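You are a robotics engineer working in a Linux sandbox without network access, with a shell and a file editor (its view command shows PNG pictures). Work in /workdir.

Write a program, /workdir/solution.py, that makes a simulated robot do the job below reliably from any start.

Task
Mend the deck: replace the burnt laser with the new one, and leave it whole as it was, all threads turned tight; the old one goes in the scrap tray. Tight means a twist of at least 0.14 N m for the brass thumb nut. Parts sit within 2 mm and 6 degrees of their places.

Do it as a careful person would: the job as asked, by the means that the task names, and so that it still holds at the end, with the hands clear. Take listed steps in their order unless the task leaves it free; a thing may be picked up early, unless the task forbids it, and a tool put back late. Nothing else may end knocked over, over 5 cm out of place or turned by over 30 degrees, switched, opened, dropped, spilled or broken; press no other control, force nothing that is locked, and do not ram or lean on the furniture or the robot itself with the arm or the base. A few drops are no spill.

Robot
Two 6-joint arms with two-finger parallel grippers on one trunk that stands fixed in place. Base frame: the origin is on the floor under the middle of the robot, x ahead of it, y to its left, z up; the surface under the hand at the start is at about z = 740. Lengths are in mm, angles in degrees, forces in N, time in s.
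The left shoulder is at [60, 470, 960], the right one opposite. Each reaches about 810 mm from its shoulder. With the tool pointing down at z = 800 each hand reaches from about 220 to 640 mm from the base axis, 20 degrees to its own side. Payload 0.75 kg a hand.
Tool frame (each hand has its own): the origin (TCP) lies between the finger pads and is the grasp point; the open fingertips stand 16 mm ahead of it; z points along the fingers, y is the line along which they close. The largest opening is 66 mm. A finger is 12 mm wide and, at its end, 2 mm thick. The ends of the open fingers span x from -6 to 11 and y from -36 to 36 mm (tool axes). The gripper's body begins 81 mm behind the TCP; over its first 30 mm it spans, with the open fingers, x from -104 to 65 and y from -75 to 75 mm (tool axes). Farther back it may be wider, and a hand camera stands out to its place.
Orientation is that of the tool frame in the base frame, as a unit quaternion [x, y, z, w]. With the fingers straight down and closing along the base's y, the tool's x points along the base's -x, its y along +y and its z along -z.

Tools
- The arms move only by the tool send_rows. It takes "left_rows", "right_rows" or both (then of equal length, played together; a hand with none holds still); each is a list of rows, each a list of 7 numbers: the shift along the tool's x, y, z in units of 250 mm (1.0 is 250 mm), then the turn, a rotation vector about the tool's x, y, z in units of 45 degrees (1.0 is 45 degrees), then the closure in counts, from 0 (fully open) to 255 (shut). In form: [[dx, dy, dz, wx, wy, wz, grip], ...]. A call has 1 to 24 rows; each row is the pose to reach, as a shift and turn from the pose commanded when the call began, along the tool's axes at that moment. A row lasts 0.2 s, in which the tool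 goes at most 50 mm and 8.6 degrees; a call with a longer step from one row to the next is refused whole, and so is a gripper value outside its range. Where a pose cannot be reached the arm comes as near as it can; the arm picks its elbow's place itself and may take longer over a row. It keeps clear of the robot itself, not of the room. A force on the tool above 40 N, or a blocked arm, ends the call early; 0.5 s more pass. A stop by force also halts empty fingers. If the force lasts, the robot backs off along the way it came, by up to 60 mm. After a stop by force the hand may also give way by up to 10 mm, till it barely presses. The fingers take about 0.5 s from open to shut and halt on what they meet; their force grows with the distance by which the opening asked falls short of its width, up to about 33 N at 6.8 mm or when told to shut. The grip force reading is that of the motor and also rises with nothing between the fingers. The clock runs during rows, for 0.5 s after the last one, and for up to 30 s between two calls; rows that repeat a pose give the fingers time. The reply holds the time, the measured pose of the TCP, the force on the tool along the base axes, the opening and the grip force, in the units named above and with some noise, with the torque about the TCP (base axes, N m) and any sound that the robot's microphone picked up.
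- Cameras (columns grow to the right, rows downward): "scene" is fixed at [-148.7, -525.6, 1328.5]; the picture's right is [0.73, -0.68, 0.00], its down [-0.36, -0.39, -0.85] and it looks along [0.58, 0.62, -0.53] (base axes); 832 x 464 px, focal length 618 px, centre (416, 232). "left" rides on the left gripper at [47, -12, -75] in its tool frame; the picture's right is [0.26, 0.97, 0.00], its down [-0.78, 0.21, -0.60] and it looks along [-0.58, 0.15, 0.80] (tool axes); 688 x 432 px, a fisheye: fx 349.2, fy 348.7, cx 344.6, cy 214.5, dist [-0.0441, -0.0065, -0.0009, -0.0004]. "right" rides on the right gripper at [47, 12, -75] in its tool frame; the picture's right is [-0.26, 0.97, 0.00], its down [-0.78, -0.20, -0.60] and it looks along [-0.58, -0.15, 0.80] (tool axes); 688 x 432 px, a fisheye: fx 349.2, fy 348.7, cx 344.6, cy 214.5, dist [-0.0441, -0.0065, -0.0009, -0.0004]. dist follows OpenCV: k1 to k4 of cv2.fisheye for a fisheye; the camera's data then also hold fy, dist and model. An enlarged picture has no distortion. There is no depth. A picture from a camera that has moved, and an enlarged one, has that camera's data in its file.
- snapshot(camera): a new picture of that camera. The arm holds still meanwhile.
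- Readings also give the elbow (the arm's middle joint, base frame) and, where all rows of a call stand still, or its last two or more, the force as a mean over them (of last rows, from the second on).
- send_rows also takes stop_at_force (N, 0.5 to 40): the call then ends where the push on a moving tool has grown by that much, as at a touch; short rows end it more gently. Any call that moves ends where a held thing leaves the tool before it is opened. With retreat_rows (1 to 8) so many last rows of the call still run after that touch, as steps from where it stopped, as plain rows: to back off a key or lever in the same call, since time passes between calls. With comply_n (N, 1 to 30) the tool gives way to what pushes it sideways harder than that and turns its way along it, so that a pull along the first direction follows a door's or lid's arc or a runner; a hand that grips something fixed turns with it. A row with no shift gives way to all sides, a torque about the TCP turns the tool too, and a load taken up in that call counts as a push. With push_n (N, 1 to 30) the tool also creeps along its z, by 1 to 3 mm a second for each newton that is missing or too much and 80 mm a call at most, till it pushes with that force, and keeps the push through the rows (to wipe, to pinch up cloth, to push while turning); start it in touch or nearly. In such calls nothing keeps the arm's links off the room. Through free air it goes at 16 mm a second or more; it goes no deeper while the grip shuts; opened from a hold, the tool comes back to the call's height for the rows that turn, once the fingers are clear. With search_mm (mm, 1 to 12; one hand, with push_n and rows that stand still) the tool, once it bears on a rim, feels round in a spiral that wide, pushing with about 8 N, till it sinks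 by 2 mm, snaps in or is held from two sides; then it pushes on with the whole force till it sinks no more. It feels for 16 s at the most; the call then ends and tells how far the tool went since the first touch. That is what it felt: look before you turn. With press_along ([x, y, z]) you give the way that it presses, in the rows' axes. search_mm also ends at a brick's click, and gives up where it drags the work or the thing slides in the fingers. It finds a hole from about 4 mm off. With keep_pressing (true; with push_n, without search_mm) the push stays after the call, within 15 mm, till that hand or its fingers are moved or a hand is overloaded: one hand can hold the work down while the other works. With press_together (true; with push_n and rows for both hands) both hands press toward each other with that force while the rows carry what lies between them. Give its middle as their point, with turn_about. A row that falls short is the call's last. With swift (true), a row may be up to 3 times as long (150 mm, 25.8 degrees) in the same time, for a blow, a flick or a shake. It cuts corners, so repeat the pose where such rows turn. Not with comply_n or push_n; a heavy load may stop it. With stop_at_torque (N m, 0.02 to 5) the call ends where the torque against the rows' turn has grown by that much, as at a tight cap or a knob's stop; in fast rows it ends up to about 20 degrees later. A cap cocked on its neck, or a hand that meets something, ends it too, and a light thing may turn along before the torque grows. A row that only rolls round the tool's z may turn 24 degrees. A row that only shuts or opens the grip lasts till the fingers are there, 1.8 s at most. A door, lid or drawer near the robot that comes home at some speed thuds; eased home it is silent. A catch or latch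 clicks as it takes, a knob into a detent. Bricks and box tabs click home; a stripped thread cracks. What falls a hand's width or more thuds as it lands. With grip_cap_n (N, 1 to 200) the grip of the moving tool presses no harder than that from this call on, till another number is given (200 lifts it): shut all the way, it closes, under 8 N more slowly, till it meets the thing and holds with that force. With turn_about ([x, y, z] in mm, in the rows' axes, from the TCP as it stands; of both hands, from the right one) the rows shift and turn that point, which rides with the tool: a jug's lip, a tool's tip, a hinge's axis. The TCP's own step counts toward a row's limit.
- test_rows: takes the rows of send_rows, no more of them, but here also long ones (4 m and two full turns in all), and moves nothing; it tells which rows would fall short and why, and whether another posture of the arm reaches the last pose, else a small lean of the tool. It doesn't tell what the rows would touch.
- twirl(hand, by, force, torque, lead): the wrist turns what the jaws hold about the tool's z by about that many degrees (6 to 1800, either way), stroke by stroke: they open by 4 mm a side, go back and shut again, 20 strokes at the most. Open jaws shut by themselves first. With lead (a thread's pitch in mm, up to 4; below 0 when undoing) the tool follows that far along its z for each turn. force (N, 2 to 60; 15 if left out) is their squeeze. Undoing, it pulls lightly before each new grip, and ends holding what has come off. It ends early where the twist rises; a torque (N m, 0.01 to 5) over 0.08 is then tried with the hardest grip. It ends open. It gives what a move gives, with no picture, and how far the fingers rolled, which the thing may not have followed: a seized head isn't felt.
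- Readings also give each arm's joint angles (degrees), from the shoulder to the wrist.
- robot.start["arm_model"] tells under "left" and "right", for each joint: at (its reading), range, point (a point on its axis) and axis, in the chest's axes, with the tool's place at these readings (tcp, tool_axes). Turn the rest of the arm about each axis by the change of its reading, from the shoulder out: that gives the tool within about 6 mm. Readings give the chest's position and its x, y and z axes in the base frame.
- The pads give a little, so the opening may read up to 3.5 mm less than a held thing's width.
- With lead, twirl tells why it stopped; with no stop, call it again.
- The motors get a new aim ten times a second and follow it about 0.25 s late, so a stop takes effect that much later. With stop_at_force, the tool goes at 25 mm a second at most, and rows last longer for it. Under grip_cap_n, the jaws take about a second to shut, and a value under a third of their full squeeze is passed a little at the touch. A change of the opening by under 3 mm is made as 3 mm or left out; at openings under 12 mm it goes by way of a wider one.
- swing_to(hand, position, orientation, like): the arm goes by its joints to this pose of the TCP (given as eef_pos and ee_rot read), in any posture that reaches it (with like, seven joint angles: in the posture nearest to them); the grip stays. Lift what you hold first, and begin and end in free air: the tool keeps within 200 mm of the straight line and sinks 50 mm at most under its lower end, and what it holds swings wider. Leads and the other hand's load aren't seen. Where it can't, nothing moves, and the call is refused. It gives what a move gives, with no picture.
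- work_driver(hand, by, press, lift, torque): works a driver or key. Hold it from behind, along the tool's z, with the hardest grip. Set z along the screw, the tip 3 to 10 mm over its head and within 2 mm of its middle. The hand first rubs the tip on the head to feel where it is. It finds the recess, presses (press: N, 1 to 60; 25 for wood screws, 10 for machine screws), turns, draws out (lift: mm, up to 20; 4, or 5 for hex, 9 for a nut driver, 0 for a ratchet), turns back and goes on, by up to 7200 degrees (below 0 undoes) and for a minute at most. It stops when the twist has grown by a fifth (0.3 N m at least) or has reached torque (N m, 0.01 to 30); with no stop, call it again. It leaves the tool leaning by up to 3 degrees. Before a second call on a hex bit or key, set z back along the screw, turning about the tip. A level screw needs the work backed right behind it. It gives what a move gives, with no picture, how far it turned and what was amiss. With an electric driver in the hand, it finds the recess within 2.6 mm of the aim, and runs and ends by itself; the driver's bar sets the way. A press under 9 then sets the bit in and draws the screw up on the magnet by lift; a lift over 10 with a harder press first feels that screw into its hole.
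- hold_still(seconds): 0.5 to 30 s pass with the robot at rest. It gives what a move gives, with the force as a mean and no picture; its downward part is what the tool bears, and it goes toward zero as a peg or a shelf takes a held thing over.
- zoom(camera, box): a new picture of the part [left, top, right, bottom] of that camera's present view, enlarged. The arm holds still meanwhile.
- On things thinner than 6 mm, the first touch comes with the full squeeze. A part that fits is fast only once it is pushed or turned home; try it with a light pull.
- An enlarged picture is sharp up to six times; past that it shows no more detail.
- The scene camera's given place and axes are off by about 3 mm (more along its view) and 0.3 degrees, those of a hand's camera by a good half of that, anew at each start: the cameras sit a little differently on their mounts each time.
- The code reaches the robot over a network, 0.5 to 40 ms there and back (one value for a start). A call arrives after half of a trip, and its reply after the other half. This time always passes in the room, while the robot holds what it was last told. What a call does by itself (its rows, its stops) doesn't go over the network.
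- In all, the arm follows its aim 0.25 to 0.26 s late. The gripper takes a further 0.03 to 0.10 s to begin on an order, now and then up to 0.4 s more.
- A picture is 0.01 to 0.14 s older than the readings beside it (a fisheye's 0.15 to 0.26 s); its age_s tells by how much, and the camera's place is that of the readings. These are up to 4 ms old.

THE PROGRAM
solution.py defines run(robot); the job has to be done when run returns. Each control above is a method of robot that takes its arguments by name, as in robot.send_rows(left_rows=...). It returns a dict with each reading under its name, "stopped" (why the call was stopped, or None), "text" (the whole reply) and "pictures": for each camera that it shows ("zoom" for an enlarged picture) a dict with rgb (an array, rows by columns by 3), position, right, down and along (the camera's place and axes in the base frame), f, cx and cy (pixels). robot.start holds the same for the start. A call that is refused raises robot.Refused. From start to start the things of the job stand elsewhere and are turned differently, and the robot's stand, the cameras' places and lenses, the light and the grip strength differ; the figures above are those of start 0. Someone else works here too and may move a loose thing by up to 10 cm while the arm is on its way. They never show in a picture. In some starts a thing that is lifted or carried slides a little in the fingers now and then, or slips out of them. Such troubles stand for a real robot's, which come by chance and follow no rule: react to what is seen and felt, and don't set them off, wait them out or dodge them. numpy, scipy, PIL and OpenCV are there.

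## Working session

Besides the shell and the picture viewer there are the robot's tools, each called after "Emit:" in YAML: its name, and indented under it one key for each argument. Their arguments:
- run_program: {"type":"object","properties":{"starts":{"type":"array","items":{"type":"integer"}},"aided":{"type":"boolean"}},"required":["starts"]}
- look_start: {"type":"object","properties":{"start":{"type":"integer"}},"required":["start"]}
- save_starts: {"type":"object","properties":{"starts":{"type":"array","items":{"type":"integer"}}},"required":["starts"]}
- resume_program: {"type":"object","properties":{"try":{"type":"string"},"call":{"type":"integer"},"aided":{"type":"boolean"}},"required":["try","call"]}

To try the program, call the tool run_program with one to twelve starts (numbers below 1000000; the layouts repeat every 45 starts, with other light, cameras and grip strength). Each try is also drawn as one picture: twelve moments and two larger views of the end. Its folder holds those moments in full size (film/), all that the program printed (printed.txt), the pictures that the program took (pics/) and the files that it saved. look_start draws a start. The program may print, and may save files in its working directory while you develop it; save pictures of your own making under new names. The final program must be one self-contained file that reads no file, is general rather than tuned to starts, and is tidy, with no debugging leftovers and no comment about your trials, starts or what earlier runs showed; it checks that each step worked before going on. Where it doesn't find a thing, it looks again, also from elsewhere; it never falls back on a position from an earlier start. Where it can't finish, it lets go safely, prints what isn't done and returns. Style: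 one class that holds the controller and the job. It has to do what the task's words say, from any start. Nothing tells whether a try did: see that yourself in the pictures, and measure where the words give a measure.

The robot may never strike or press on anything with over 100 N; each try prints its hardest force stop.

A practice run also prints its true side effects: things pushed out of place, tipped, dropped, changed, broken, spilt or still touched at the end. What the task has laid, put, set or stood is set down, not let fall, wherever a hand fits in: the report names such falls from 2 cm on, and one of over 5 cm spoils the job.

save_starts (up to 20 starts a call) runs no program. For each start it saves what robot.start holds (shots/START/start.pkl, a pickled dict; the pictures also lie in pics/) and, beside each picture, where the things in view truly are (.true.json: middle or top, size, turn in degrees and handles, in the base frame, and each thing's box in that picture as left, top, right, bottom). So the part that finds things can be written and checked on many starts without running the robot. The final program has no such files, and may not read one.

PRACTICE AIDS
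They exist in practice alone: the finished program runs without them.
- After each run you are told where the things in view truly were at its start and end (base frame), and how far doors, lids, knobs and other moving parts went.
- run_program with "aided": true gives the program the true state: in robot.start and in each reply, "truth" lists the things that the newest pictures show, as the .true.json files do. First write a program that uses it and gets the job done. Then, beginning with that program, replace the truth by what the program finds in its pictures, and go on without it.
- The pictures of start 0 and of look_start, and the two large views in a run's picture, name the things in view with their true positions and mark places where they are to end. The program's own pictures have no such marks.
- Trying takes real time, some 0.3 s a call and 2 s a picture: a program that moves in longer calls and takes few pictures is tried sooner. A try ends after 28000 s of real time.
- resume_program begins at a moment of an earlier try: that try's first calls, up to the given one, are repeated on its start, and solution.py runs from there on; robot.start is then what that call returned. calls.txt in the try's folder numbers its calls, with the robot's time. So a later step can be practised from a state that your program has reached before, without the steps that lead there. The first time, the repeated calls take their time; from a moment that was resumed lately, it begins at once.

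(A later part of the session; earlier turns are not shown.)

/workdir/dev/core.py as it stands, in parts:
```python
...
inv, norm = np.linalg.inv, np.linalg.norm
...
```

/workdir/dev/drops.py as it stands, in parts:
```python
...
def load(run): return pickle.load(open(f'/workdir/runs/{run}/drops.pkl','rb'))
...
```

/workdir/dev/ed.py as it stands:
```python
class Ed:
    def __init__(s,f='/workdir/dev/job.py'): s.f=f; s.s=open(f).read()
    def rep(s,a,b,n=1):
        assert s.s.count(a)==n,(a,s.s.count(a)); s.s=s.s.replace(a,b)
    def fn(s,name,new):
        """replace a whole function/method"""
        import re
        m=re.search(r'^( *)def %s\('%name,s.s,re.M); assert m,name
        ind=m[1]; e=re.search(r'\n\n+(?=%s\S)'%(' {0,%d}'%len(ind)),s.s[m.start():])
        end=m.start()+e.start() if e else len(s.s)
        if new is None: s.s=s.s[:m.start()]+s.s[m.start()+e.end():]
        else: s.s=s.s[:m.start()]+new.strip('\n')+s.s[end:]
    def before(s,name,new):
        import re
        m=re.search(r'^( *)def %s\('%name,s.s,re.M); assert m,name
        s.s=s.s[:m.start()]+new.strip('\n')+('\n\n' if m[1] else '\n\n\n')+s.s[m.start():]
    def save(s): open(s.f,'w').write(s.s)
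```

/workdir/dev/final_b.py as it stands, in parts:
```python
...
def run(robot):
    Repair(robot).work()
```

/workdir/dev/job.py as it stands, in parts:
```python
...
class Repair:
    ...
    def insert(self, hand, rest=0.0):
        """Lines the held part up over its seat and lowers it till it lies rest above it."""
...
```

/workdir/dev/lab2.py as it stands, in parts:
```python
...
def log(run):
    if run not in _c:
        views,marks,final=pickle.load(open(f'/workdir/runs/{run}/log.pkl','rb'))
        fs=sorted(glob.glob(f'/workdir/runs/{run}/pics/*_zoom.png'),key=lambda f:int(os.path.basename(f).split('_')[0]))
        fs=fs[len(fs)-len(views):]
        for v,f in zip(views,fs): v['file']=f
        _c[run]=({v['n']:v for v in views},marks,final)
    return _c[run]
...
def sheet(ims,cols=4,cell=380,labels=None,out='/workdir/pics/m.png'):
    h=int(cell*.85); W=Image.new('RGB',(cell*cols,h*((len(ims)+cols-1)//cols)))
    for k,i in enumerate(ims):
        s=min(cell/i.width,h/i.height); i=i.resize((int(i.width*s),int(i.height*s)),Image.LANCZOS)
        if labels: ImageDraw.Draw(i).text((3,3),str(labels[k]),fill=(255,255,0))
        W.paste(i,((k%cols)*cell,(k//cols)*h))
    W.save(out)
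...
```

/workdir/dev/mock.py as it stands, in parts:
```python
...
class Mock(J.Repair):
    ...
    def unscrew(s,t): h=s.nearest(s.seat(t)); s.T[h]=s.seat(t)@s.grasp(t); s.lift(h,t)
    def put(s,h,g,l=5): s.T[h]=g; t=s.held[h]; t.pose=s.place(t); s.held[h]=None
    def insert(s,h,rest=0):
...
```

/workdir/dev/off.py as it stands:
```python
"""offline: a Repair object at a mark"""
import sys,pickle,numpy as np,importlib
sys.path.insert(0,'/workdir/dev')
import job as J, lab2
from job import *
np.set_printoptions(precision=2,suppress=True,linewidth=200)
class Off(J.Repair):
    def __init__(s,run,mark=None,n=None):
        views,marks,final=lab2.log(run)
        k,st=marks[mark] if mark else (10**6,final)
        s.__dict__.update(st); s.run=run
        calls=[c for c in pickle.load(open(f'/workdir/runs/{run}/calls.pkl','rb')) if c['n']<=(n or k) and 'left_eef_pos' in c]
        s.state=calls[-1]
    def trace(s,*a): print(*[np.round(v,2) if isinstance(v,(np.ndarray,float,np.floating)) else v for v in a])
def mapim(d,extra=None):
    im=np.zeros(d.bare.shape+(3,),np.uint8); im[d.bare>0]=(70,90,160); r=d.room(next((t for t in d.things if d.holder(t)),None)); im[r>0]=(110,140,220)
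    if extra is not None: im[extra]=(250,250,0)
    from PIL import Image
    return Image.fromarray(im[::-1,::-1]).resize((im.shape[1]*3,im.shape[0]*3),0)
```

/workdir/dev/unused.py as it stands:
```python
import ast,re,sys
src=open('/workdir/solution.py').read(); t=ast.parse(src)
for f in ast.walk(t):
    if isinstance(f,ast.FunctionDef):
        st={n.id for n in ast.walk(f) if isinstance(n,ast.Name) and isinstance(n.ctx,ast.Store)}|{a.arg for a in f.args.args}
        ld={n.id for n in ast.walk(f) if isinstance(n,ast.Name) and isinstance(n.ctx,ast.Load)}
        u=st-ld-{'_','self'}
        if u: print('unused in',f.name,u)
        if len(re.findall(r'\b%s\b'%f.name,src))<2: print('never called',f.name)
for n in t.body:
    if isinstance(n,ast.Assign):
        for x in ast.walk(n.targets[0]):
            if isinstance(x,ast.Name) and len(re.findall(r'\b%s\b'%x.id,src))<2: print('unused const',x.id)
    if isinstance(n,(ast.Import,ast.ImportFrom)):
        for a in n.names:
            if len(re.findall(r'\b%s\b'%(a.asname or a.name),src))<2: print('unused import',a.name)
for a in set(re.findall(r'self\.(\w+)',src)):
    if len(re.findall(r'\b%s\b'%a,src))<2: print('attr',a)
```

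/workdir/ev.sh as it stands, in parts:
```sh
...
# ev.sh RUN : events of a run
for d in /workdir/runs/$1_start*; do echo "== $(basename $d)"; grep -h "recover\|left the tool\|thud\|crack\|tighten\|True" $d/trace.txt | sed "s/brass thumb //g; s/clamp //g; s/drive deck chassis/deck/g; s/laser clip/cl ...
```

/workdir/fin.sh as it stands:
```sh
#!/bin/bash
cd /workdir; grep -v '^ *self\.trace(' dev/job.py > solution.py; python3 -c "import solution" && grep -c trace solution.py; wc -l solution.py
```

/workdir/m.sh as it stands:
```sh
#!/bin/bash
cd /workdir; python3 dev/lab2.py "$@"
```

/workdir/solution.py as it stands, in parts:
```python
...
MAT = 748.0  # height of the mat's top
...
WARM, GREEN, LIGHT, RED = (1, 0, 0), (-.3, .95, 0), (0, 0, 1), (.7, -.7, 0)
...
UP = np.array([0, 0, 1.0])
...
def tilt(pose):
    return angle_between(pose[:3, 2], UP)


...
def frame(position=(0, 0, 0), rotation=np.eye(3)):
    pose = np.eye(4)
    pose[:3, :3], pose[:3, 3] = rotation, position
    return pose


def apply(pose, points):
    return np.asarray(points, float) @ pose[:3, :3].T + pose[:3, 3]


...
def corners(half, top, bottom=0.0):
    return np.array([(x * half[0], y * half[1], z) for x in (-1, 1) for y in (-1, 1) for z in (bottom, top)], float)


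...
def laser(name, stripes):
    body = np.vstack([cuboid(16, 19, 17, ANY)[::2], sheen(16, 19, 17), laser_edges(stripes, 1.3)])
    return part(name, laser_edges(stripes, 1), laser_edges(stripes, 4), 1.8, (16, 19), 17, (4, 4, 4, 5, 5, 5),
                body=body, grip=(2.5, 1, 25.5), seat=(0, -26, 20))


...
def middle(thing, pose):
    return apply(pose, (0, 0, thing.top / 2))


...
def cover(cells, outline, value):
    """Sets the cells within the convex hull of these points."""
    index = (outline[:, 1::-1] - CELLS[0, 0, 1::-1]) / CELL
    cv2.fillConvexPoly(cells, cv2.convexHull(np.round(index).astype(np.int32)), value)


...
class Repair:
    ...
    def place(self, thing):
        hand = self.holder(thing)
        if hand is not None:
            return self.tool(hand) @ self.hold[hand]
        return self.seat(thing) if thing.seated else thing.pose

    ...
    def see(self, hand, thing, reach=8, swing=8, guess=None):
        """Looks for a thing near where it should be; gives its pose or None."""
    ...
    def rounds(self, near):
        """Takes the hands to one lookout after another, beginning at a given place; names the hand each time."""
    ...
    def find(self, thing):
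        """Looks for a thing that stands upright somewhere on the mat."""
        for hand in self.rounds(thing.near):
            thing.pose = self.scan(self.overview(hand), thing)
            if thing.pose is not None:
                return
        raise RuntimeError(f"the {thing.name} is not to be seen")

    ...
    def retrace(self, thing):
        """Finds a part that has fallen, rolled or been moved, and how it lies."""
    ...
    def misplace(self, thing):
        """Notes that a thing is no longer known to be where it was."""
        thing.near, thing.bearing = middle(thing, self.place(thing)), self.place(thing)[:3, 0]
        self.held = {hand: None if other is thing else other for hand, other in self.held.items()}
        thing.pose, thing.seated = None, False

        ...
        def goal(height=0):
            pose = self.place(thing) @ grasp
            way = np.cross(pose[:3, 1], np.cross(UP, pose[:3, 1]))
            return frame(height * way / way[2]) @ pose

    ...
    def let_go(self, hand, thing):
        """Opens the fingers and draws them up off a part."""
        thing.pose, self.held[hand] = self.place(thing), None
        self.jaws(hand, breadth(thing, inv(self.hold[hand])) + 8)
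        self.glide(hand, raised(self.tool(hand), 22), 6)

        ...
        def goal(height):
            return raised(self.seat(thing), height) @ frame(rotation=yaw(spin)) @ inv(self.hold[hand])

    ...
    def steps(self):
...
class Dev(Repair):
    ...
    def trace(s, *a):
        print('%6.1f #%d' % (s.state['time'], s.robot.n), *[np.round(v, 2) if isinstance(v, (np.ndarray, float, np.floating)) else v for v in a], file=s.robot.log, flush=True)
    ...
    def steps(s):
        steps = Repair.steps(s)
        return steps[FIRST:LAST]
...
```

```bash
cd /workdir; cp dev/final_b.py solution.py; F='s/brass thumb //g; s/clamp //g; s/drive deck chassis/deck/g; s/laser clip/clip/g; s/\.0\b//g; s/np.float64//g'; awk '/===== scrap/,0' runs/062_start203/trace.txt | sed "$F" | grep -v "   est" | tail -n +12 | head -26 | cut -c1-330; echo; awk '/===== install bridge/,0' runs/062_start209/trace.txt | sed "$F" | grep -v "   est" | head -10 | cut -c1-200; grep "spot bridge" runs/062_start209/trace.txt | tail -1; grep -h "examine" runs/062_start190/trace.txt | cut -c1-150; python3 - <<'E'
import re
t=open('/workdir/runs/062_start203/trace.txt').read()
n=[int(x) for x in re.findall(r'#(\d+) examine',t)][:1]
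import subprocess; subprocess.run(['./m.sh','062_start203','3','520']+[str(k) for k in sorted(x for x in __import__('pickle').load(open('/workdir/runs/062_start203/log.pkl','rb'))[0] and [v['n'] for v in __import__('pickle').load(open('/workdir/runs/062_start203/log.pkl','rb'))[0]] if x<=n[0])[-3:]]) if 0 else print(n)
E
```

```text
 343.3 #256 grasp burnt laser [(0, 'left', (1)), (76, 'right', (1))]
 354.5 #261 see burnt laser 0.85 [ 5.38  2.8  -1.8 ] [ 0.05 -0.46 -0.12]
 357.4 #264 see burnt laser 0.84 [-0.3   0.32  0.02] [ 0.06 -0.06 -0.11]
 359.1 #265 settle 0 [-0.41 -0.23 -1.45 -0.    0.29  0.15]
 360.8 #266 clasp burnt laser 30.8
 363.2 #269 see burnt laser 0.83 [ 0.08 -0.08 -0.06] [-0.09 -0.03  0.03]
   #271 send_rows ['stopped in row 3 (left hand): the held thing left the tool; the commanded pose is now the measured one']
 366.9 #271 !!!!! recover [('new laser', [410, -320, 756], 123, 0), ('bridge', [340, -300, 756], -90, 0), ('clip', [288, -287, 755], 180, 0), ('nut', [289, -212, 755], 25, 0), ('nut', [401, -206, 755], 16, 0), ('burnt laser', [409, 45, 776], 163, 80), ('deck', [360, -95, 779], -90, 0)]
 388.4 #285 examine burnt laser [388.64  67.66 763.  ] 0.58 [409.39  48.61 776.9 ] 79.82 gap 1.11 4.68
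 429.6 #294 examine burnt laser [409.39  48.61 776.9 ] 0.5 [409.05  48.53 776.74] 78.3 gap 0.57 4.9
 501.7 #307 examine burnt laser [415.  50. 768.] 0.42 [408.65  48.69 777.45] 81.19 gap 1.73 5.08
 543.1 #316 examine burnt laser [373.  43. 768.] 0.44 [370.82  41.76 760.27] 175.77 gap -1.49 2.43
 579.2 #325 examine burnt laser [408.  109.5 768. ] 0.42 [407.37 110.02 760.55] 178.46 gap -1.5 3.44
 660 #341 examine burnt laser [ 341.5 -114.5  768. ] 0.32 [ 352.   -121.92  792.29] 141.82 gap -0 23.78
 736.1 #355 examine burnt laser [ 383.5 -114.5  768. ] 0.48 [ 376.8  -120.65  770.92] 177.48 gap -10.92 13.37
 854.6 #374 examine burnt laser [359.  71. 768.] 0.35 [355.61  76.92 813.14] 174.57 gap 32.43 54.43
 971.6 #393 examine burnt laser [401.    4.5 768. ] 0.3 [390.88   0.4  791.77] 166.98 gap 8.03 30.03
1044.3 #407 examine burnt laser [299.5 -69.  768. ] 0.35 [296.57 -54.23 761.42] 171.47 gap -15.51 1.49
1144.8 #422 grasp burnt laser [(63, 'left', (25)), (99, 'right', (32))]
1190.2 #427 see burnt laser 0.54 [-1.22 -0.16 -1.38] [ 0.54 -1.25 -1.68]
1192.6 #430 see burnt laser 0.54 [-0.37  0.11 -0.02] [ 0.3   0.15 -0.6 ]
1195.2 #431 settle 0 [-0.51  0.4  -1.11  0.02  0.18 -0.07]
1196.9 #432 clasp burnt laser 36.9
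1199.3 #435 see burnt laser 0.58 [0.57 1.84 0.09] [-0.34 -0.03  0.12]
1204.4 #439 see scrap tray 0.87 [-0.64  8.82 -0.83] [0.14 0.02 0.15]
1208.8 #442 put burnt laser [0.35 0.51 1.59 0.23 0.07 0.16]

 425.6 #339 ===== install bridge
 425.6 #339 grasp bridge [(0, 'left', (1))]
 435.8 #344 see bridge 0.69 [ 0.79 -0.42 -1.14] [0.16 0.38 0.31]
 438.6 #347 see bridge 0 0 0
 438.6 #347 !!!!! recover [('new laser', [364, -14, 776], -89, 0), ('bridge', [204, 196, 756], -86, 0), ('clip', [365, -24, 782], -89, 0), ('nut', [386, 127, 755], 12, 0), ('nut', [346, -112, 755], 26
 459.8 #360 examine bridge [294.88 203.51 763.  ] 0.18 [315.39 193.44 784.3 ] 33.17 gap -0.36 12.03
 536.7 #373 examine bridge [205.  200.5 768. ] 0.75 [204.39 200.67 757.42] 7.85 gap 64.84 -1.33
 536.7 #373 !!!!! recover [('new laser', [364, -14, 776], -89, 0), ('bridge', [204, 196, 756], -86, 0), ('clip', [365, -24, 782], -89, 0), ('nut', [386, 127, 755], 12, 0), ('nut', [346, -112, 755], 26
 579.3 #383 examine bridge [204.39 200.67 763.  ] 0.77 [203.81 200.01 757.03] 5.64 gap 65.1 -2.6
 579.3 #383 !!!!! recover [('new laser', [364, -14, 776], -89, 0), ('bridge', [204, 196, 756], -86, 0), ('clip', [365, -24, 782], -89, 0), ('nut', [386, 127, 755], 12, 0), ('nut', [346, -112, 755], 26
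 260.9 #179 spot bridge (array([294., 205.]), np.float64(-0.3431413161908789), np.float64(1.7586701481527558e-14), np.float64(11.012451820714638))
 282.8 #184 examine left nut [380.53  48.63 763.  ] 0.56 [379.02  47.23 812.55] 3.28 gap -2.2 57.21
 303.4 #197 examine left nut [390.5  29.  768. ] 0.29 [379.2   50.43 801.67] 139.87 gap -8.81 41.94
 323.4 #208 examine left nut [387.  -86.5 768. ] 0.12 [387.76 -69.07 751.17] 66.2 gap -23.65 -6.65
 339.6 #217 examine left nut [387. -55. 768.] 0.28 [381.01 -57.29 796.27] 17.1 gap -12.88 39.76
 366.2 #231 examine left nut [355.5  32.5 768. ] 0.18 [378.73  56.38 771.29] 38.19 gap -15.4 13.96
 385.4 #241 examine left nut [366. -83. 768.] 0.22 [351.14 -87.26 800.21] 167.79 gap -2.07 43.56
 401.9 #250 examine left nut [327.5 -72.5 768. ] 0.2 [309.65 -86.75 793.24] 119.09 gap 9.97 32.97
 428.4 #264 examine left nut [404.5  67.5 768. ] 0.28 [396.63  62.56 784.13] 56.73 gap -6.88 27.02
 447.3 #274 examine left nut [383.5 -34.  768. ] 0.17 [366.22 -41.58 774.98] 161.67 gap -16.03 17.45
 701.5 #428 examine burnt laser [429.19 187.04 763.  ] 0.41 [413.45 153.83 762.57] 12.86 gap -1.48 1.61
 742.2 #437 examine burnt laser [413.45 153.83 762.57] 0.87 [412.17 137.37 756.97] 2.39 gap 8.2 -0.28
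[285]
```

```bash
cd /workdir; cat > dev/t11.py <<'E'
import sys,re; sys.path.insert(0,'/workdir/dev')
import lab2
from PIL import Image
t=open('/workdir/runs/062_start203/trace.txt').read()
n=int(re.findall(r'#(\d+) examine',t)[0])
V=lab2.log('062_start203')[0]
ks=sorted(k for k in V if k<=n)[-3:]; print(ks)
lab2.sheet([Image.open(V[k]['file']).convert('RGB') for k in ks],3,480,ks)
E
timeout 100 python3 dev/t11.py
```

```text
[279, 282, 285]
```

View /workdir/pics/m.png

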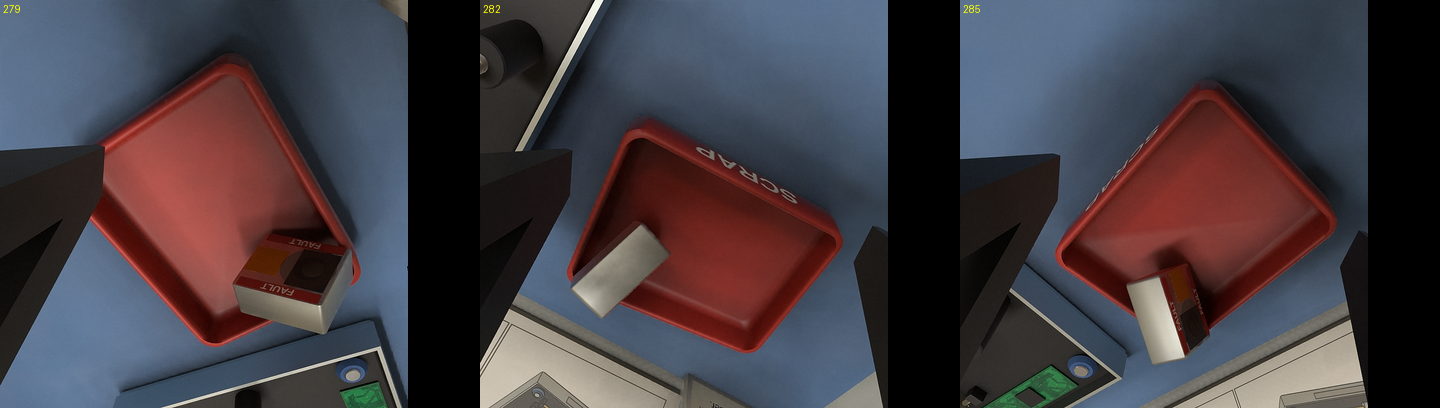

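```bash
cd /workdir; python3 - <<'E'
import sys; sys.path.insert(0,'dev')
from ed import Ed
e=Ed()
e.rep('''from itertools import chain
''','''from itertools import chain
from time import process_time
''')
e.rep('''TIGHT = 0.21  # N m that are taken as proof of a tight nut
''','''TIGHT = 0.21  # N m that are taken as proof of a tight nut
PATIENCE = 800.0  # seconds of computing after which the search for a lost part is given up
''')
e.rep('''there; turned: how far a nut is screwed on.''','''there; turned: how far a nut is screwed on; sought: how long it has been searched for.''')
e.rep('''pose=None, near=None, bearing=None, **''','''pose=None, near=None, bearing=None, sought=0.0, **''')
e.rep('''        finds = []
        for point in chain([(*thing.near[:2], MAT + 15)], self.leads(thing)):
            pose, score = self.examine(thing, np.array(point))
            if score > .35 and norm((middle(thing, pose) - point)[:2]) > 22:
                pose, score = self.examine(thing, middle(thing, pose))
            finds.append((score, pose))
            if score > .56:
                break
        score, pose = max(finds, key=lambda find: find[0])
        if score < .48:
            raise RuntimeError(f"the {thing.name} is not to be seen")
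''','''        points = chain([np.r_[thing.near[:2], MAT + 15]], self.leads(thing))
        pose, best, start = None, 0.0, process_time() - thing.sought
        while best < .56 and thing.sought < PATIENCE and (point := next(points, None)) is not None:
            found, score = self.examine(thing, point)
            if score > .35 and norm((middle(thing, found) - point)[:2]) > 22:
                first = score
                found, score = self.examine(thing, middle(thing, found))
                score = max(score, first) if score > .48 else score
            if score > best:
                pose, best = found, score
            thing.sought = process_time() - start
        if best < .48:
            raise RuntimeError(f"the {thing.name} is not to be seen")
        thing.sought = 0.0
''')
e.rep('''        self.let_go(hand, thing)
        if tilt(thing.pose) > 8 or self.see(hand, thing) is None:
            self.misplace(thing)
            self.retrace(thing)
''','''        self.let_go(hand, thing)

    def confirm(self, hand, thing):
        """Sees how a part lies that has just been let go."""
        if tilt(thing.pose) > 8 or self.see(hand, thing) is None:
            self.misplace(thing)
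            self.retrace(thing)
''')
e.rep('''                cover(self.bare, apply(goal @ hold, corners(thing.half, thing.top)), 0)
            raise
''','''                cover(self.bare, apply(goal @ hold, corners(thing.half, thing.top)), 0)
            raise
        self.confirm(hand, thing)
''')
e.rep('''        self.put(hand, goal(), 11)
''','''        self.put(hand, goal(), 11)
        if tilt(self.burnt.pose) > 8:  # it may topple, but the tray's walls hold it
            self.see(hand, self.burnt)
        else:
            self.confirm(hand, self.burnt)
''')
e.fn('work','''
    def work(self):
        """Takes the steps in order. A burnt laser that has gone astray does not keep the deck from being closed."""
        undone, blocked = [], False
        for name, step in self.steps():
            if blocked or not self.attempt(step):
                undone.append(name)
                blocked = step != self.scrap or blocked or self.place(self.burnt) is not None
        self.attempt(self.empty_hands, 3)
        self.attempt(self.withdraw, 3)
        print("Not done: " + "; ".join(undone) if undone else "The deck is mended.")
''')
e.save()
E
./fin.sh; awk 'length>120' solution.py; python3 dev/unused.py; grep -n "trace\|truth" solution.py | grep -v retrace; cp solution.py dev/final_c.py
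cat > dev/t12.py <<'E'
import sys; sys.path.insert(0,'/workdir')
import solution as S, numpy as np
from solution import *
class R(Repair):
    def __init__(s): s.clip=None
    def leads(s,t):
        yield np.array([1.,2,3]); yield np.array([100.,2,3])
    def examine(s,t,p): r=s.q.pop(0); return frame(np.array(p)+[r[1],0,0]),r[0]
for q in ([(.58,30),(.5,0)],[(.2,0),(.3,0),(.7,0)],[(.2,0),(.3,0),(.2,0)],[(.6,30),(.2,0),(.5,0),(.1,0)]):
    r=R(); r.q=list(q); t=laser('l',RED); t.near=np.zeros(3); t.bearing=UP
    try: r.retrace(t); print(t.pose[:3,3],r.q,t.sought)
    except RuntimeError as x: print(x,r.q,t.sought>0)
class W(Repair):
    def attempt(s,step,tries=8): return step!=s.bad
for bad in ('scrap','survey','put_back',None):
    w=W(type('X',(),dict(start={}))); w.burnt.seated=False; w.bad=getattr(w,bad) if bad else None; w.work()
E
python3 dev/t12.py; sed -i 's/^    def put(s,h,g,l=5):/    def confirm(s,h,t): pass\n&/' dev/mock.py; timeout 60 python3 dev/mock.py 8 2>&1 | tail -3 | cut -c1-200; cmp solution.py dev/final_c.py
```

```text
3
1690 solution.py
never called run
never called __init__
[ 30.    0.  771.5] [] 0.0
[100.   2.   3.] [] 0.0
the l is not to be seen [] True
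[1. 2. 3.] [] 0.0
Not done: put the burnt laser in the scrap tray
Not done: find the deck and the parts; draw the deck within reach; take off the right nut; take off the left nut; take off the bridge; take off the clip; put the burnt laser in the scrap tray; fit the new laser; fit the clip; fit the bridge; fasten the right nut; fasten the left nut; push the deck back
Not done: push the deck back
The deck is mended.
8 026 [516. -90.] shift[-60 -70] bridg(552,-341)-1 right(426,-278)16 bridg(552,-341)-1 leftn(408,-38)16 bridg(552,-341)-1 bridg(552,-341)-1 clip(393,-338)14 burnt(399,13)1
```

```bash
cd /workdir; python3 - <<'E'
import sys; sys.path.insert(0,'dev')
from ed import Ed
e=Ed()
e.rep('''    def leads(self, thing):
        """Places where a part that has gone astray may lie."""
        tried = []
        for hand in self.rounds(thing.near):
''','''    def leads(self, thing, deadline):
        """Places where a part that has gone astray may lie."""
        tried = []
        for hand in self.rounds(thing.near):
            if process_time() > deadline:
                return
''')
e.rep('''        points = chain([np.r_[thing.near[:2], MAT + 15]], self.leads(thing))
        pose, best, start = None, 0.0, process_time() - thing.sought
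        while best < .56 and thing.sought < PATIENCE and (point := next(points, None)) is not None:
''','''        pose, best, deadline = None, 0.0, process_time() + thing.patience
        points = chain([np.r_[thing.near[:2], MAT + 15]], self.leads(thing, deadline))
        while best < .56 and process_time() < deadline and (point := next(points, None)) is not None:
''')
e.rep('''            thing.sought = process_time() - start
        if best < .48:
            raise RuntimeError(f"the {thing.name} is not to be seen")
        thing.sought = 0.0
''','''        if best < .48:
            thing.patience = deadline - process_time()
            raise RuntimeError(f"the {thing.name} is not to be seen")
        thing.patience = PATIENCE
''')
e.rep("sought=0.0, ","patience=PATIENCE, ")
e.rep("sought: how long it has been searched for.","patience: how much longer it would be searched for.")
e.save()
E
./fin.sh; awk 'length>120' solution.py; sed -i 's/def leads(s,t)/def leads(s,t,d)/; s/t\.sought>0/t.patience/; s/t\.sought/t.patience/' dev/t12.py; python3 dev/t12.py | cut -c1-80; cp solution.py dev/final_c.py
```

```text
3
1692 solution.py
[ 30.    0.  771.5] [] 800.0
[100.   2.   3.] [] 800.0
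the l is not to be seen [] 799.99997047
[1. 2. 3.] [] 800.0
Not done: put the burnt laser in the scrap tray
Not done: find the deck and the parts; draw the deck within reach; take off the 
Not done: push the deck back
The deck is mended.
```

Emit:
run_program:
  starts: [300,301,302,303,304,305,306,307,308,309]

```text
start 300: the program ran to its end; ended at 791 s after 608 calls; force stops 0; side effects: none; picture: runs/063_start300/film.png
truly, at the start (base frame, mm): new laser middle [339.0, -124.0, 756.0], turned 11.0 degrees; clamp bridge middle [415.0, 10.0, 798.0], turned -90.0 degrees; laser clip middle [415.0, -26.0, 782.0], turned -90.0 degrees; brass thumb nut middle [415.0, 80.0, 808.0], turned -90.0 degrees; brass thumb nut middle [415.0, -60.0, 808.0], turned -90.0 degrees; burnt laser middle [415.0, -16.0, 776.0], turned -90.0 degrees; scrap tray top [396.0, 167.0, 752.0], turned -177.0 degrees; drive deck chassis middle [415.0, 10.0, 779.0], turned -90.0 degrees; blue job tray middle [375.0, 10.0, 767.0], turned -90.0 degrees; scrap tray middle [396.0, 167.0, 759.0], turned -177.0 degrees; leaflet middle [630.0, 10.0, 873.0], turned -90.0 degrees
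truly, at the end (base frame, mm): new laser middle [415.0, -19.0, 776.0], turned -90.0 degrees; clamp bridge middle [416.0, 6.0, 798.0], turned -90.0 degrees; laser clip middle [415.0, -30.0, 782.0], turned -90.0 degrees; brass thumb nut middle [416.0, 76.0, 808.0], turned -11.0 degrees; brass thumb nut middle [415.0, -64.0, 808.0], turned -15.0 degrees; burnt laser middle [396.0, 168.0, 760.0], turned -87.0 degrees; scrap tray top [396.0, 167.0, 752.0], turned -177.0 degrees; scrap tray middle [396.0, 167.0, 759.0], turned -177.0 degrees; white parts box inner wall middle [322.0, -700.0, 741.0], turned to 0.0 degrees (shut 90.0, open 0.0); white parts box wall top middle [322.0, -725.0, 741.0], turned to -0.0 degrees (shut 90.0, open 0.0); white parts box front wall middle [322.0, -751.0, 741.0], turned to -0.0 degrees (shut 90.0, open 0.0); white parts box right front ear middle [213.0, -749.0, 741.0], turned to -0.0 degrees (shut 90.0, open 0.0); white parts box left front ear middle [431.0, -749.0, 741.0], turned to -0.0 degrees (shut 90.0, open 0.0)
truly, parts that move: white parts box inner wall turns from 90 (shut) to 0 (open) degrees: 0 at the start, 0 to 0 on the way, 0 at the end; white parts box wall top turns from 90 (shut) to 0 (open) degrees: -0 at the start, -0 to -0 on the way, -0 at the end; white parts box front wall turns from 90 (shut) to 0 (open) degrees: -0 at the start, -0 to -0 on the way, -0 at the end; white parts box left front ear turns from 90 (shut) to 0 (open) degrees: -0 at the start, -0 to -0 on the way, -0 at the end; white parts box right front ear turns from 90 (shut) to 0 (open) degrees: -0 at the start, -0 to -0 on the way, -0 at the end
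The deck is mended.

start 301: the program ran to its end; ended at 820 s after 646 calls; force stops 0; side effects: none; picture: runs/063_start301/film.png
truly, at the start (base frame, mm): new laser middle [491.0, -347.0, 756.0], turned -85.0 degrees; clamp bridge middle [465.0, -90.0, 798.0], turned -90.0 degrees; laser clip middle [465.0, -126.0, 782.0], turned -90.0 degrees; brass thumb nut middle [465.0, -20.0, 808.0], turned -90.0 degrees; brass thumb nut middle [465.0, -160.0, 808.0], turned -90.0 degrees; burnt laser middle [465.0, -116.0, 776.0], turned -90.0 degrees; scrap tray top [482.0, 70.0, 752.0], turned -7.0 degrees; scrap tray middle [482.0, 70.0, 759.0], turned -7.0 degrees; blue job tray middle [425.0, -90.0, 767.0], turned -90.0 degrees; drive deck chassis middle [465.0, -90.0, 779.0], turned -90.0 degrees; leaflet middle [680.0, -90.0, 873.0], turned -90.0 degrees
truly, at the end (base frame, mm): new laser middle [467.0, -117.0, 776.0], turned -90.0 degrees; clamp bridge middle [466.0, -92.0, 798.0], turned -90.0 degrees; laser clip middle [467.0, -127.0, 782.0], turned -90.0 degrees; brass thumb nut middle [467.0, -21.0, 808.0], turned -14.0 degrees; brass thumb nut middle [467.0, -161.0, 808.0], turned -16.0 degrees; burnt laser middle [483.0, 69.0, 760.0], turned -88.0 degrees; scrap tray top [482.0, 70.0, 752.0], turned -7.0 degrees; blue job tray middle [425.0, -90.0, 767.0], turned -90.0 degrees; drive deck chassis middle [467.0, -91.0, 779.0], turned -90.0 degrees; scrap tray middle [482.0, 70.0, 759.0], turned -7.0 degrees
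The deck is mended.

start 302: the program ran to its end; ended at 791 s after 647 calls; force stops 0; side effects: none; picture: runs/063_start302/film.png
truly, at the start (base frame, mm): new laser middle [290.0, -214.0, 756.0], turned -118.0 degrees; clamp bridge middle [365.0, -90.0, 798.0], turned -90.0 degrees; laser clip middle [365.0, -126.0, 782.0], turned -90.0 degrees; brass thumb nut middle [365.0, -20.0, 808.0], turned -90.0 degrees; brass thumb nut middle [365.0, -160.0, 808.0], turned -90.0 degrees; burnt laser middle [365.0, -116.0, 776.0], turned -90.0 degrees; scrap tray top [344.0, 70.0, 752.0], turned 105.0 degrees; scrap tray middle [344.0, 70.0, 759.0], turned 105.0 degrees; drive deck chassis middle [365.0, -90.0, 779.0], turned -90.0 degrees; blue job tray middle [325.0, -90.0, 767.0], turned -90.0 degrees; leaflet middle [580.0, -90.0, 873.0], turned -90.0 degrees
truly, at the end (base frame, mm): new laser middle [367.0, -119.0, 776.0], turned -90.0 degrees; clamp bridge middle [368.0, -93.0, 798.0], turned -91.0 degrees; laser clip middle [367.0, -129.0, 782.0], turned -91.0 degrees; brass thumb nut middle [368.0, -23.0, 808.0], turned -2.0 degrees; brass thumb nut middle [367.0, -163.0, 808.0], turned -18.0 degrees; burnt laser middle [344.0, 71.0, 760.0], turned -120.0 degrees; scrap tray top [344.0, 70.0, 752.0], turned 105.0 degrees; drive deck chassis middle [368.0, -93.0, 779.0], turned -91.0 degrees; blue job tray middle [325.0, -90.0, 767.0], turned -90.0 degrees; scrap tray middle [344.0, 70.0, 759.0], turned 105.0 degrees; leaflet middle [580.0, -90.0, 873.0], turned -90.0 degrees
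truly, parts that move: white parts box inner wall turns from 90 (shut) to 0 (open) degrees: 0 at the start, 0 to 0 on the way, 0 at the end
The deck is mended.

start 303: the program ran to its end; ended at 879 s after 746 calls; force stops 0; side effects: none; picture: runs/063_start303/film.png
truly, at the start (base frame, mm): new laser middle [419.0, -315.0, 756.0], turned 136.0 degrees; clamp bridge middle [365.0, -90.0, 798.0], turned -90.0 degrees; laser clip middle [365.0, -126.0, 782.0], turned -90.0 degrees; brass thumb nut middle [365.0, -20.0, 808.0], turned -90.0 degrees; brass thumb nut middle [365.0, -160.0, 808.0], turned -90.0 degrees; burnt laser middle [365.0, -116.0, 776.0], turned -90.0 degrees; scrap tray top [380.0, 125.0, 752.0], turned -90.0 degrees; scrap tray middle [380.0, 125.0, 759.0], turned -90.0 degrees; drive deck chassis middle [365.0, -90.0, 779.0], turned -90.0 degrees; blue job tray middle [325.0, -90.0, 767.0], turned -90.0 degrees; leaflet middle [580.0, -90.0, 873.0], turned -90.0 degrees
truly, at the end (base frame, mm): new laser middle [362.0, -116.0, 776.0], turned -89.0 degrees; clamp bridge middle [363.0, -90.0, 798.0], turned -89.0 degrees; laser clip middle [362.0, -127.0, 782.0], turned -89.0 degrees; brass thumb nut middle [361.0, -21.0, 808.0], turned -11.0 degrees; brass thumb nut middle [363.0, -161.0, 808.0], turned -11.0 degrees; burnt laser middle [382.0, 123.0, 760.0], turned -87.0 degrees; scrap tray top [380.0, 125.0, 752.0], turned -90.0 degrees; scrap tray middle [380.0, 125.0, 759.0], turned -90.0 degrees; drive deck chassis middle [362.0, -91.0, 779.0], turned -89.0 degrees; blue job tray middle [325.0, -90.0, 767.0], turned -90.0 degrees; leaflet middle [580.0, -90.0, 873.0], turned -90.0 degrees
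truly, parts that move: white parts box inner wall turns from 90 (shut) to 0 (open) degrees: 0 at the start, 0 to 0 on the way, 0 at the end
725 s: the left nut did not enter its seat
The deck is mended.

start 304: the program ran to its end; ended at 754 s after 609 calls; force stops 0; side effects: none; picture: runs/063_start304/film.png
truly, at the start (base frame, mm): new laser middle [353.0, -256.0, 756.0], turned 153.0 degrees; clamp bridge middle [365.0, -90.0, 798.0], turned -90.0 degrees; laser clip middle [365.0, -126.0, 782.0], turned -90.0 degrees; brass thumb nut middle [365.0, -20.0, 808.0], turned -90.0 degrees; brass thumb nut middle [365.0, -160.0, 808.0], turned -90.0 degrees; burnt laser middle [365.0, -116.0, 776.0], turned -90.0 degrees; scrap tray top [379.0, 79.0, 752.0], turned 139.0 degrees; scrap tray middle [379.0, 79.0, 759.0], turned 139.0 degrees; drive deck chassis middle [365.0, -90.0, 779.0], turned -90.0 degrees; blue job tray middle [325.0, -90.0, 767.0], turned -90.0 degrees; leaflet middle [580.0, -90.0, 873.0], turned -90.0 degrees
truly, at the end (base frame, mm): new laser middle [369.0, -110.0, 776.0], turned -90.0 degrees; clamp bridge middle [370.0, -84.0, 798.0], turned -90.0 degrees; laser clip middle [369.0, -120.0, 782.0], turned -90.0 degrees; brass thumb nut middle [369.0, -14.0, 808.0], turned -7.0 degrees; brass thumb nut middle [369.0, -154.0, 808.0], turned -23.0 degrees; burnt laser middle [379.0, 79.0, 760.0], turned -89.0 degrees; scrap tray top [379.0, 79.0, 752.0], turned 139.0 degrees; drive deck chassis middle [369.0, -84.0, 779.0], turned -90.0 degrees; blue job tray middle [325.0, -90.0, 767.0], turned -90.0 degrees; scrap tray middle [379.0, 79.0, 759.0], turned 139.0 degrees; leaflet middle [580.0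, -90.0, 873.0], turned -90.0 degrees
The deck is mended.

start 305: the program ran to its end; ended at 771 s after 625 calls; force stops 0; side effects: none; picture: runs/063_start305/film.png
truly, at the start (base frame, mm): new laser middle [351.0, -273.0, 756.0], turned 20.0 degrees; clamp bridge middle [365.0, -40.0, 798.0], turned -90.0 degrees; laser clip middle [365.0, -76.0, 782.0], turned -90.0 degrees; brass thumb nut middle [365.0, 30.0, 808.0], turned -90.0 degrees; brass thumb nut middle [365.0, -110.0, 808.0], turned -90.0 degrees; burnt laser middle [365.0, -66.0, 776.0], turned -90.0 degrees; scrap tray top [369.0, 128.0, 752.0], turned 31.0 degrees; scrap tray middle [369.0, 128.0, 759.0], turned 31.0 degrees; drive deck chassis middle [365.0, -40.0, 779.0], turned -90.0 degrees; leaflet middle [583.0, -61.0, 873.0], turned -90.0 degrees; blue job tray middle [325.0, -40.0, 767.0], turned -90.0 degrees
truly, at the end (base frame, mm): new laser middle [357.0, -66.0, 776.0], turned -93.0 degrees; clamp bridge middle [357.0, -41.0, 798.0], turned -93.0 degrees; laser clip middle [356.0, -76.0, 782.0], turned -93.0 degrees; brass thumb nut middle [361.0, 29.0, 808.0], turned -18.0 degrees; brass thumb nut middle [354.0, -110.0, 808.0], turned -13.0 degrees; burnt laser middle [370.0, 126.0, 760.0], turned -92.0 degrees; scrap tray top [369.0, 128.0, 752.0], turned 31.0 degrees; scrap tray middle [369.0, 128.0, 759.0], turned 31.0 degrees; white parts box inner wall middle [272.0, -750.0, 741.0], turned to 0.0 degrees (shut 90.0, open 0.0); drive deck chassis middle [358.0, -40.0, 779.0], turned -93.0 degrees; blue job tray middle [325.0, -40.0, 767.0], turned -90.0 degrees; white parts box wall top middle [272.0, -775.0, 741.0], turned to -0.0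 degrees (shut 90.0, open 0.0)
truly, parts that move: white parts box inner wall turns from 90 (shut) to 0 (open) degrees: 0 at the start, 0 to 0 on the way, 0 at the end; white parts box wall top turns from 90 (shut) to 0 (open) degrees: -0 at the start, -0 to -0 on the way, -0 at the end
The deck is mended.

start 306: the program ran to its end; ended at 854 s after 685 calls; force stops 0; side effects: none; picture: runs/063_start306/film.png
truly, at the start (base frame, mm): new laser middle [294.0, 34.0, 756.0], turned 49.0 degrees; clamp bridge middle [365.0, -90.0, 798.0], turned -90.0 degrees; laser clip middle [365.0, -126.0, 782.0], turned -90.0 degrees; brass thumb nut middle [365.0, -20.0, 808.0], turned -90.0 degrees; brass thumb nut middle [365.0, -160.0, 808.0], turned -90.0 degrees; burnt laser middle [365.0, -116.0, 776.0], turned -90.0 degrees; scrap tray top [380.0, 125.0, 752.0], turned -90.0 degrees; scrap tray middle [380.0, 125.0, 759.0], turned -90.0 degrees; drive deck chassis middle [365.0, -90.0, 779.0], turned -90.0 degrees; blue job tray middle [325.0, -90.0, 767.0], turned -90.0 degrees; leaflet middle [580.0, -90.0, 873.0], turned -90.0 degrees
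truly, at the end (base frame, mm): new laser middle [364.0, -115.0, 776.0], turned -89.0 degrees; clamp bridge middle [364.0, -89.0, 798.0], turned -89.0 degrees; laser clip middle [365.0, -125.0, 782.0], turned -89.0 degrees; brass thumb nut middle [362.0, -19.0, 808.0], turned -5.0 degrees; brass thumb nut middle [365.0, -159.0, 808.0], turned -16.0 degrees; burnt laser middle [380.0, 124.0, 760.0], turned -29.0 degrees; scrap tray top [380.0, 125.0, 752.0], turned -90.0 degrees; scrap tray middle [380.0, 125.0, 759.0], turned -90.0 degrees; drive deck chassis middle [364.0, -89.0, 779.0], turned -89.0 degrees; blue job tray middle [325.0, -90.0, 767.0], turned -90.0 degrees; leaflet middle [580.0, -90.0, 873.0], turned -90.0 degrees
The deck is mended.

start 307: the program ran to its end; ended at 783 s after 646 calls; force stops 0; side effects: none; picture: runs/063_start307/film.png
truly, at the start (base frame, mm): new laser middle [506.0, -392.0, 756.0], turned -91.0 degrees; clamp bridge middle [465.0, -140.0, 798.0], turned -90.0 degrees; laser clip middle [465.0, -176.0, 782.0], turned -90.0 degrees; brass thumb nut middle [465.0, -70.0, 808.0], turned -90.0 degrees; brass thumb nut middle [465.0, -210.0, 808.0], turned -90.0 degrees; burnt laser middle [465.0, -166.0, 776.0], turned -90.0 degrees; scrap tray top [480.0, 75.0, 752.0], turned -90.0 degrees; scrap tray middle [480.0, 75.0, 759.0], turned -90.0 degrees; blue job tray middle [425.0, -140.0, 767.0], turned -90.0 degrees; drive deck chassis middle [465.0, -140.0, 779.0], turned -90.0 degrees; leaflet middle [680.0, -140.0, 873.0], turned -90.0 degrees
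truly, at the end (base frame, mm): new laser middle [463.0, -169.0, 776.0], turned -91.0 degrees; clamp bridge middle [463.0, -143.0, 798.0], turned -91.0 degrees; laser clip middle [463.0, -179.0, 782.0], turned -91.0 degrees; brass thumb nut middle [465.0, -73.0, 808.0], turned -11.0 degrees; brass thumb nut middle [462.0, -213.0, 808.0], turned -1.0 degrees; burnt laser middle [480.0, 75.0, 760.0], turned -87.0 degrees; scrap tray top [480.0, 75.0, 752.0], turned -90.0 degrees; drive deck chassis middle [463.0, -143.0, 779.0], turned -91.0 degrees; blue job tray middle [425.0, -140.0, 767.0], turned -90.0 degrees; scrap tray middle [480.0, 75.0, 759.0], turned -90.0 degrees
The deck is mended.

start 308: the program ran to its end; ended at 850 s after 643 calls; force stops 0; side effects: none; picture: runs/063_start308/film.png
truly, at the start (base frame, mm): new laser middle [314.0, -281.0, 756.0], turned -74.0 degrees; clamp bridge middle [365.0, -140.0, 798.0], turned -90.0 degrees; laser clip middle [365.0, -176.0, 782.0], turned -90.0 degrees; brass thumb nut middle [365.0, -70.0, 808.0], turned -90.0 degrees; brass thumb nut middle [365.0, -210.0, 808.0], turned -90.0 degrees; burnt laser middle [365.0, -166.0, 776.0], turned -90.0 degrees; scrap tray top [380.0, 75.0, 752.0], turned -90.0 degrees; scrap tray middle [380.0, 75.0, 759.0], turned -90.0 degrees; drive deck chassis middle [365.0, -140.0, 779.0], turned -90.0 degrees; blue job tray middle [325.0, -140.0, 767.0], turned -90.0 degrees; leaflet middle [580.0, -140.0, 873.0], turned -90.0 degrees
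truly, at the end (base frame, mm): new laser middle [359.0, -172.0, 776.0], turned -90.0 degrees; clamp bridge middle [359.0, -146.0, 798.0], turned -90.0 degrees; laser clip middle [359.0, -182.0, 782.0], turned -90.0 degrees; brass thumb nut middle [359.0, -76.0, 808.0], turned -4.0 degrees; brass thumb nut middle [359.0, -216.0, 808.0], turned -18.0 degrees; burnt laser middle [381.0, 74.0, 760.0], turned -92.0 degrees; scrap tray top [380.0, 75.0, 752.0], turned -90.0 degrees; drive deck chassis middle [359.0, -146.0, 779.0], turned -90.0 degrees; blue job tray middle [325.0, -140.0, 767.0], turned -90.0 degrees; leaflet middle [580.0, -140.0, 873.0], turned -90.0 degrees; scrap tray middle [380.0, 75.0, 759.0], turned -90.0 degrees
453 s: the bridge slipped from the right hand
The deck is mended.

start 309: the program ran to its end; ended at 851 s after 671 calls; force stops 0; side effects: none; picture: runs/063_start309/film.png
truly, at the start (base frame, mm): new laser middle [616.0, -338.0, 756.0], turned 169.0 degrees; clamp bridge middle [515.0, -90.0, 798.0], turned -90.0 degrees; laser clip middle [515.0, -126.0, 782.0], turned -90.0 degrees; brass thumb nut middle [515.0, -20.0, 808.0], turned -90.0 degrees; brass thumb nut middle [515.0, -160.0, 808.0], turned -90.0 degrees; burnt laser middle [515.0, -116.0, 776.0], turned -90.0 degrees; scrap tray top [530.0, 125.0, 752.0], turned -90.0 degrees; blue job tray middle [475.0, -90.0, 767.0], turned -90.0 degrees; drive deck chassis middle [515.0, -90.0, 779.0], turned -90.0 degrees; scrap tray middle [530.0, 125.0, 759.0], turned -90.0 degrees
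truly, at the end (base frame, mm): new laser middle [520.0, -120.0, 776.0], turned -89.0 degrees; clamp bridge middle [519.0, -94.0, 798.0], turned -89.0 degrees; laser clip middle [520.0, -130.0, 782.0], turned -89.0 degrees; brass thumb nut middle [519.0, -24.0, 808.0], turned -6.0 degrees; brass thumb nut middle [521.0, -164.0, 808.0], turned -28.0 degrees; burnt laser middle [532.0, 125.0, 760.0], turned -89.0 degrees; scrap tray top [530.0, 125.0, 752.0], turned -90.0 degrees; blue job tray middle [475.0, -90.0, 767.0], turned -90.0 degrees; scrap tray middle [530.0, 125.0, 759.0], turned -90.0 degrees; drive deck chassis middle [520.0, -94.0, 779.0], turned -89.0 degrees
The deck is mended.
```

View /workdir/runs/063_start308/film.png

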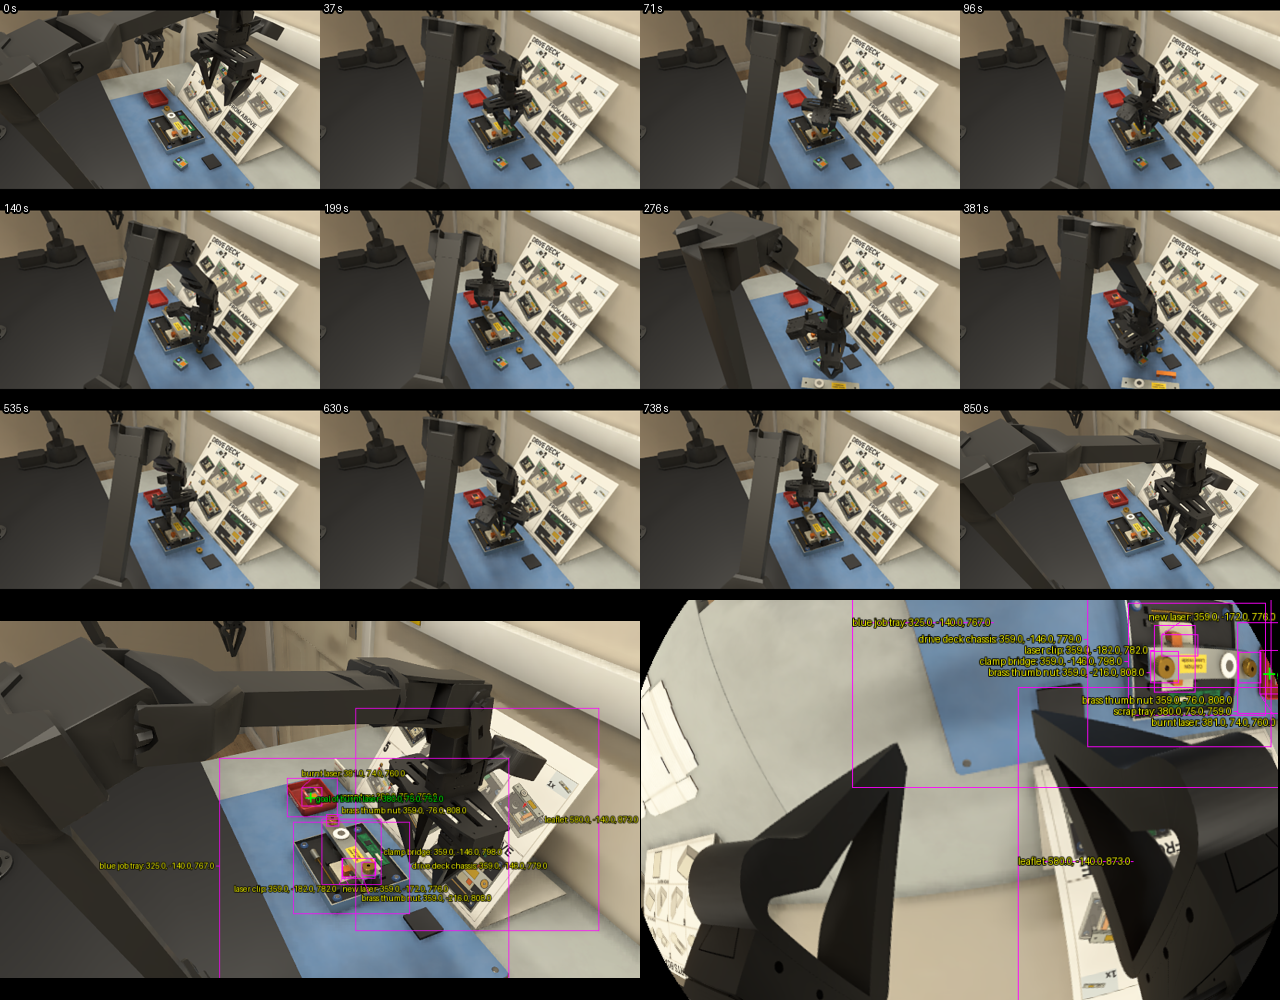

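```bash
cd /workdir; cmp solution.py runs/063_start308/solution.py && echo same; grep -n "^import\|^from\|^class \|^def run\|open(\|truth\|self\.trace\|print(" solution.py; grep -n -i "start [0-9]\|trial\|layout\|debug\|todo" solution.py; cat runs/063_start30*/printed.txt | sort | uniq -c
```

```text
same
2:from functools import partial
3:from itertools import chain
4:from time import process_time
5:from types import SimpleNamespace
7:import cv2
8:import numpy as np
9:from numpy.linalg import inv, norm
10:from scipy.linalg import block_diag
11:from scipy.spatial.transform import Rotation
534:def footprint(thing, rotation):
541:class Repair:
1255:            gap = cv2.erode(room, footprint(thing, lying[:3, :3]))
1658:                print(f"{self.state['time']:.0f} s: {trouble}")
1688:        print("Not done: " + "; ".join(undone) if undone else "The deck is mended.")
1691:def run(robot):
      1 453 s: the bridge slipped from the right hand
      1 725 s: the left nut did not enter its seat
     10 The deck is mended.
```

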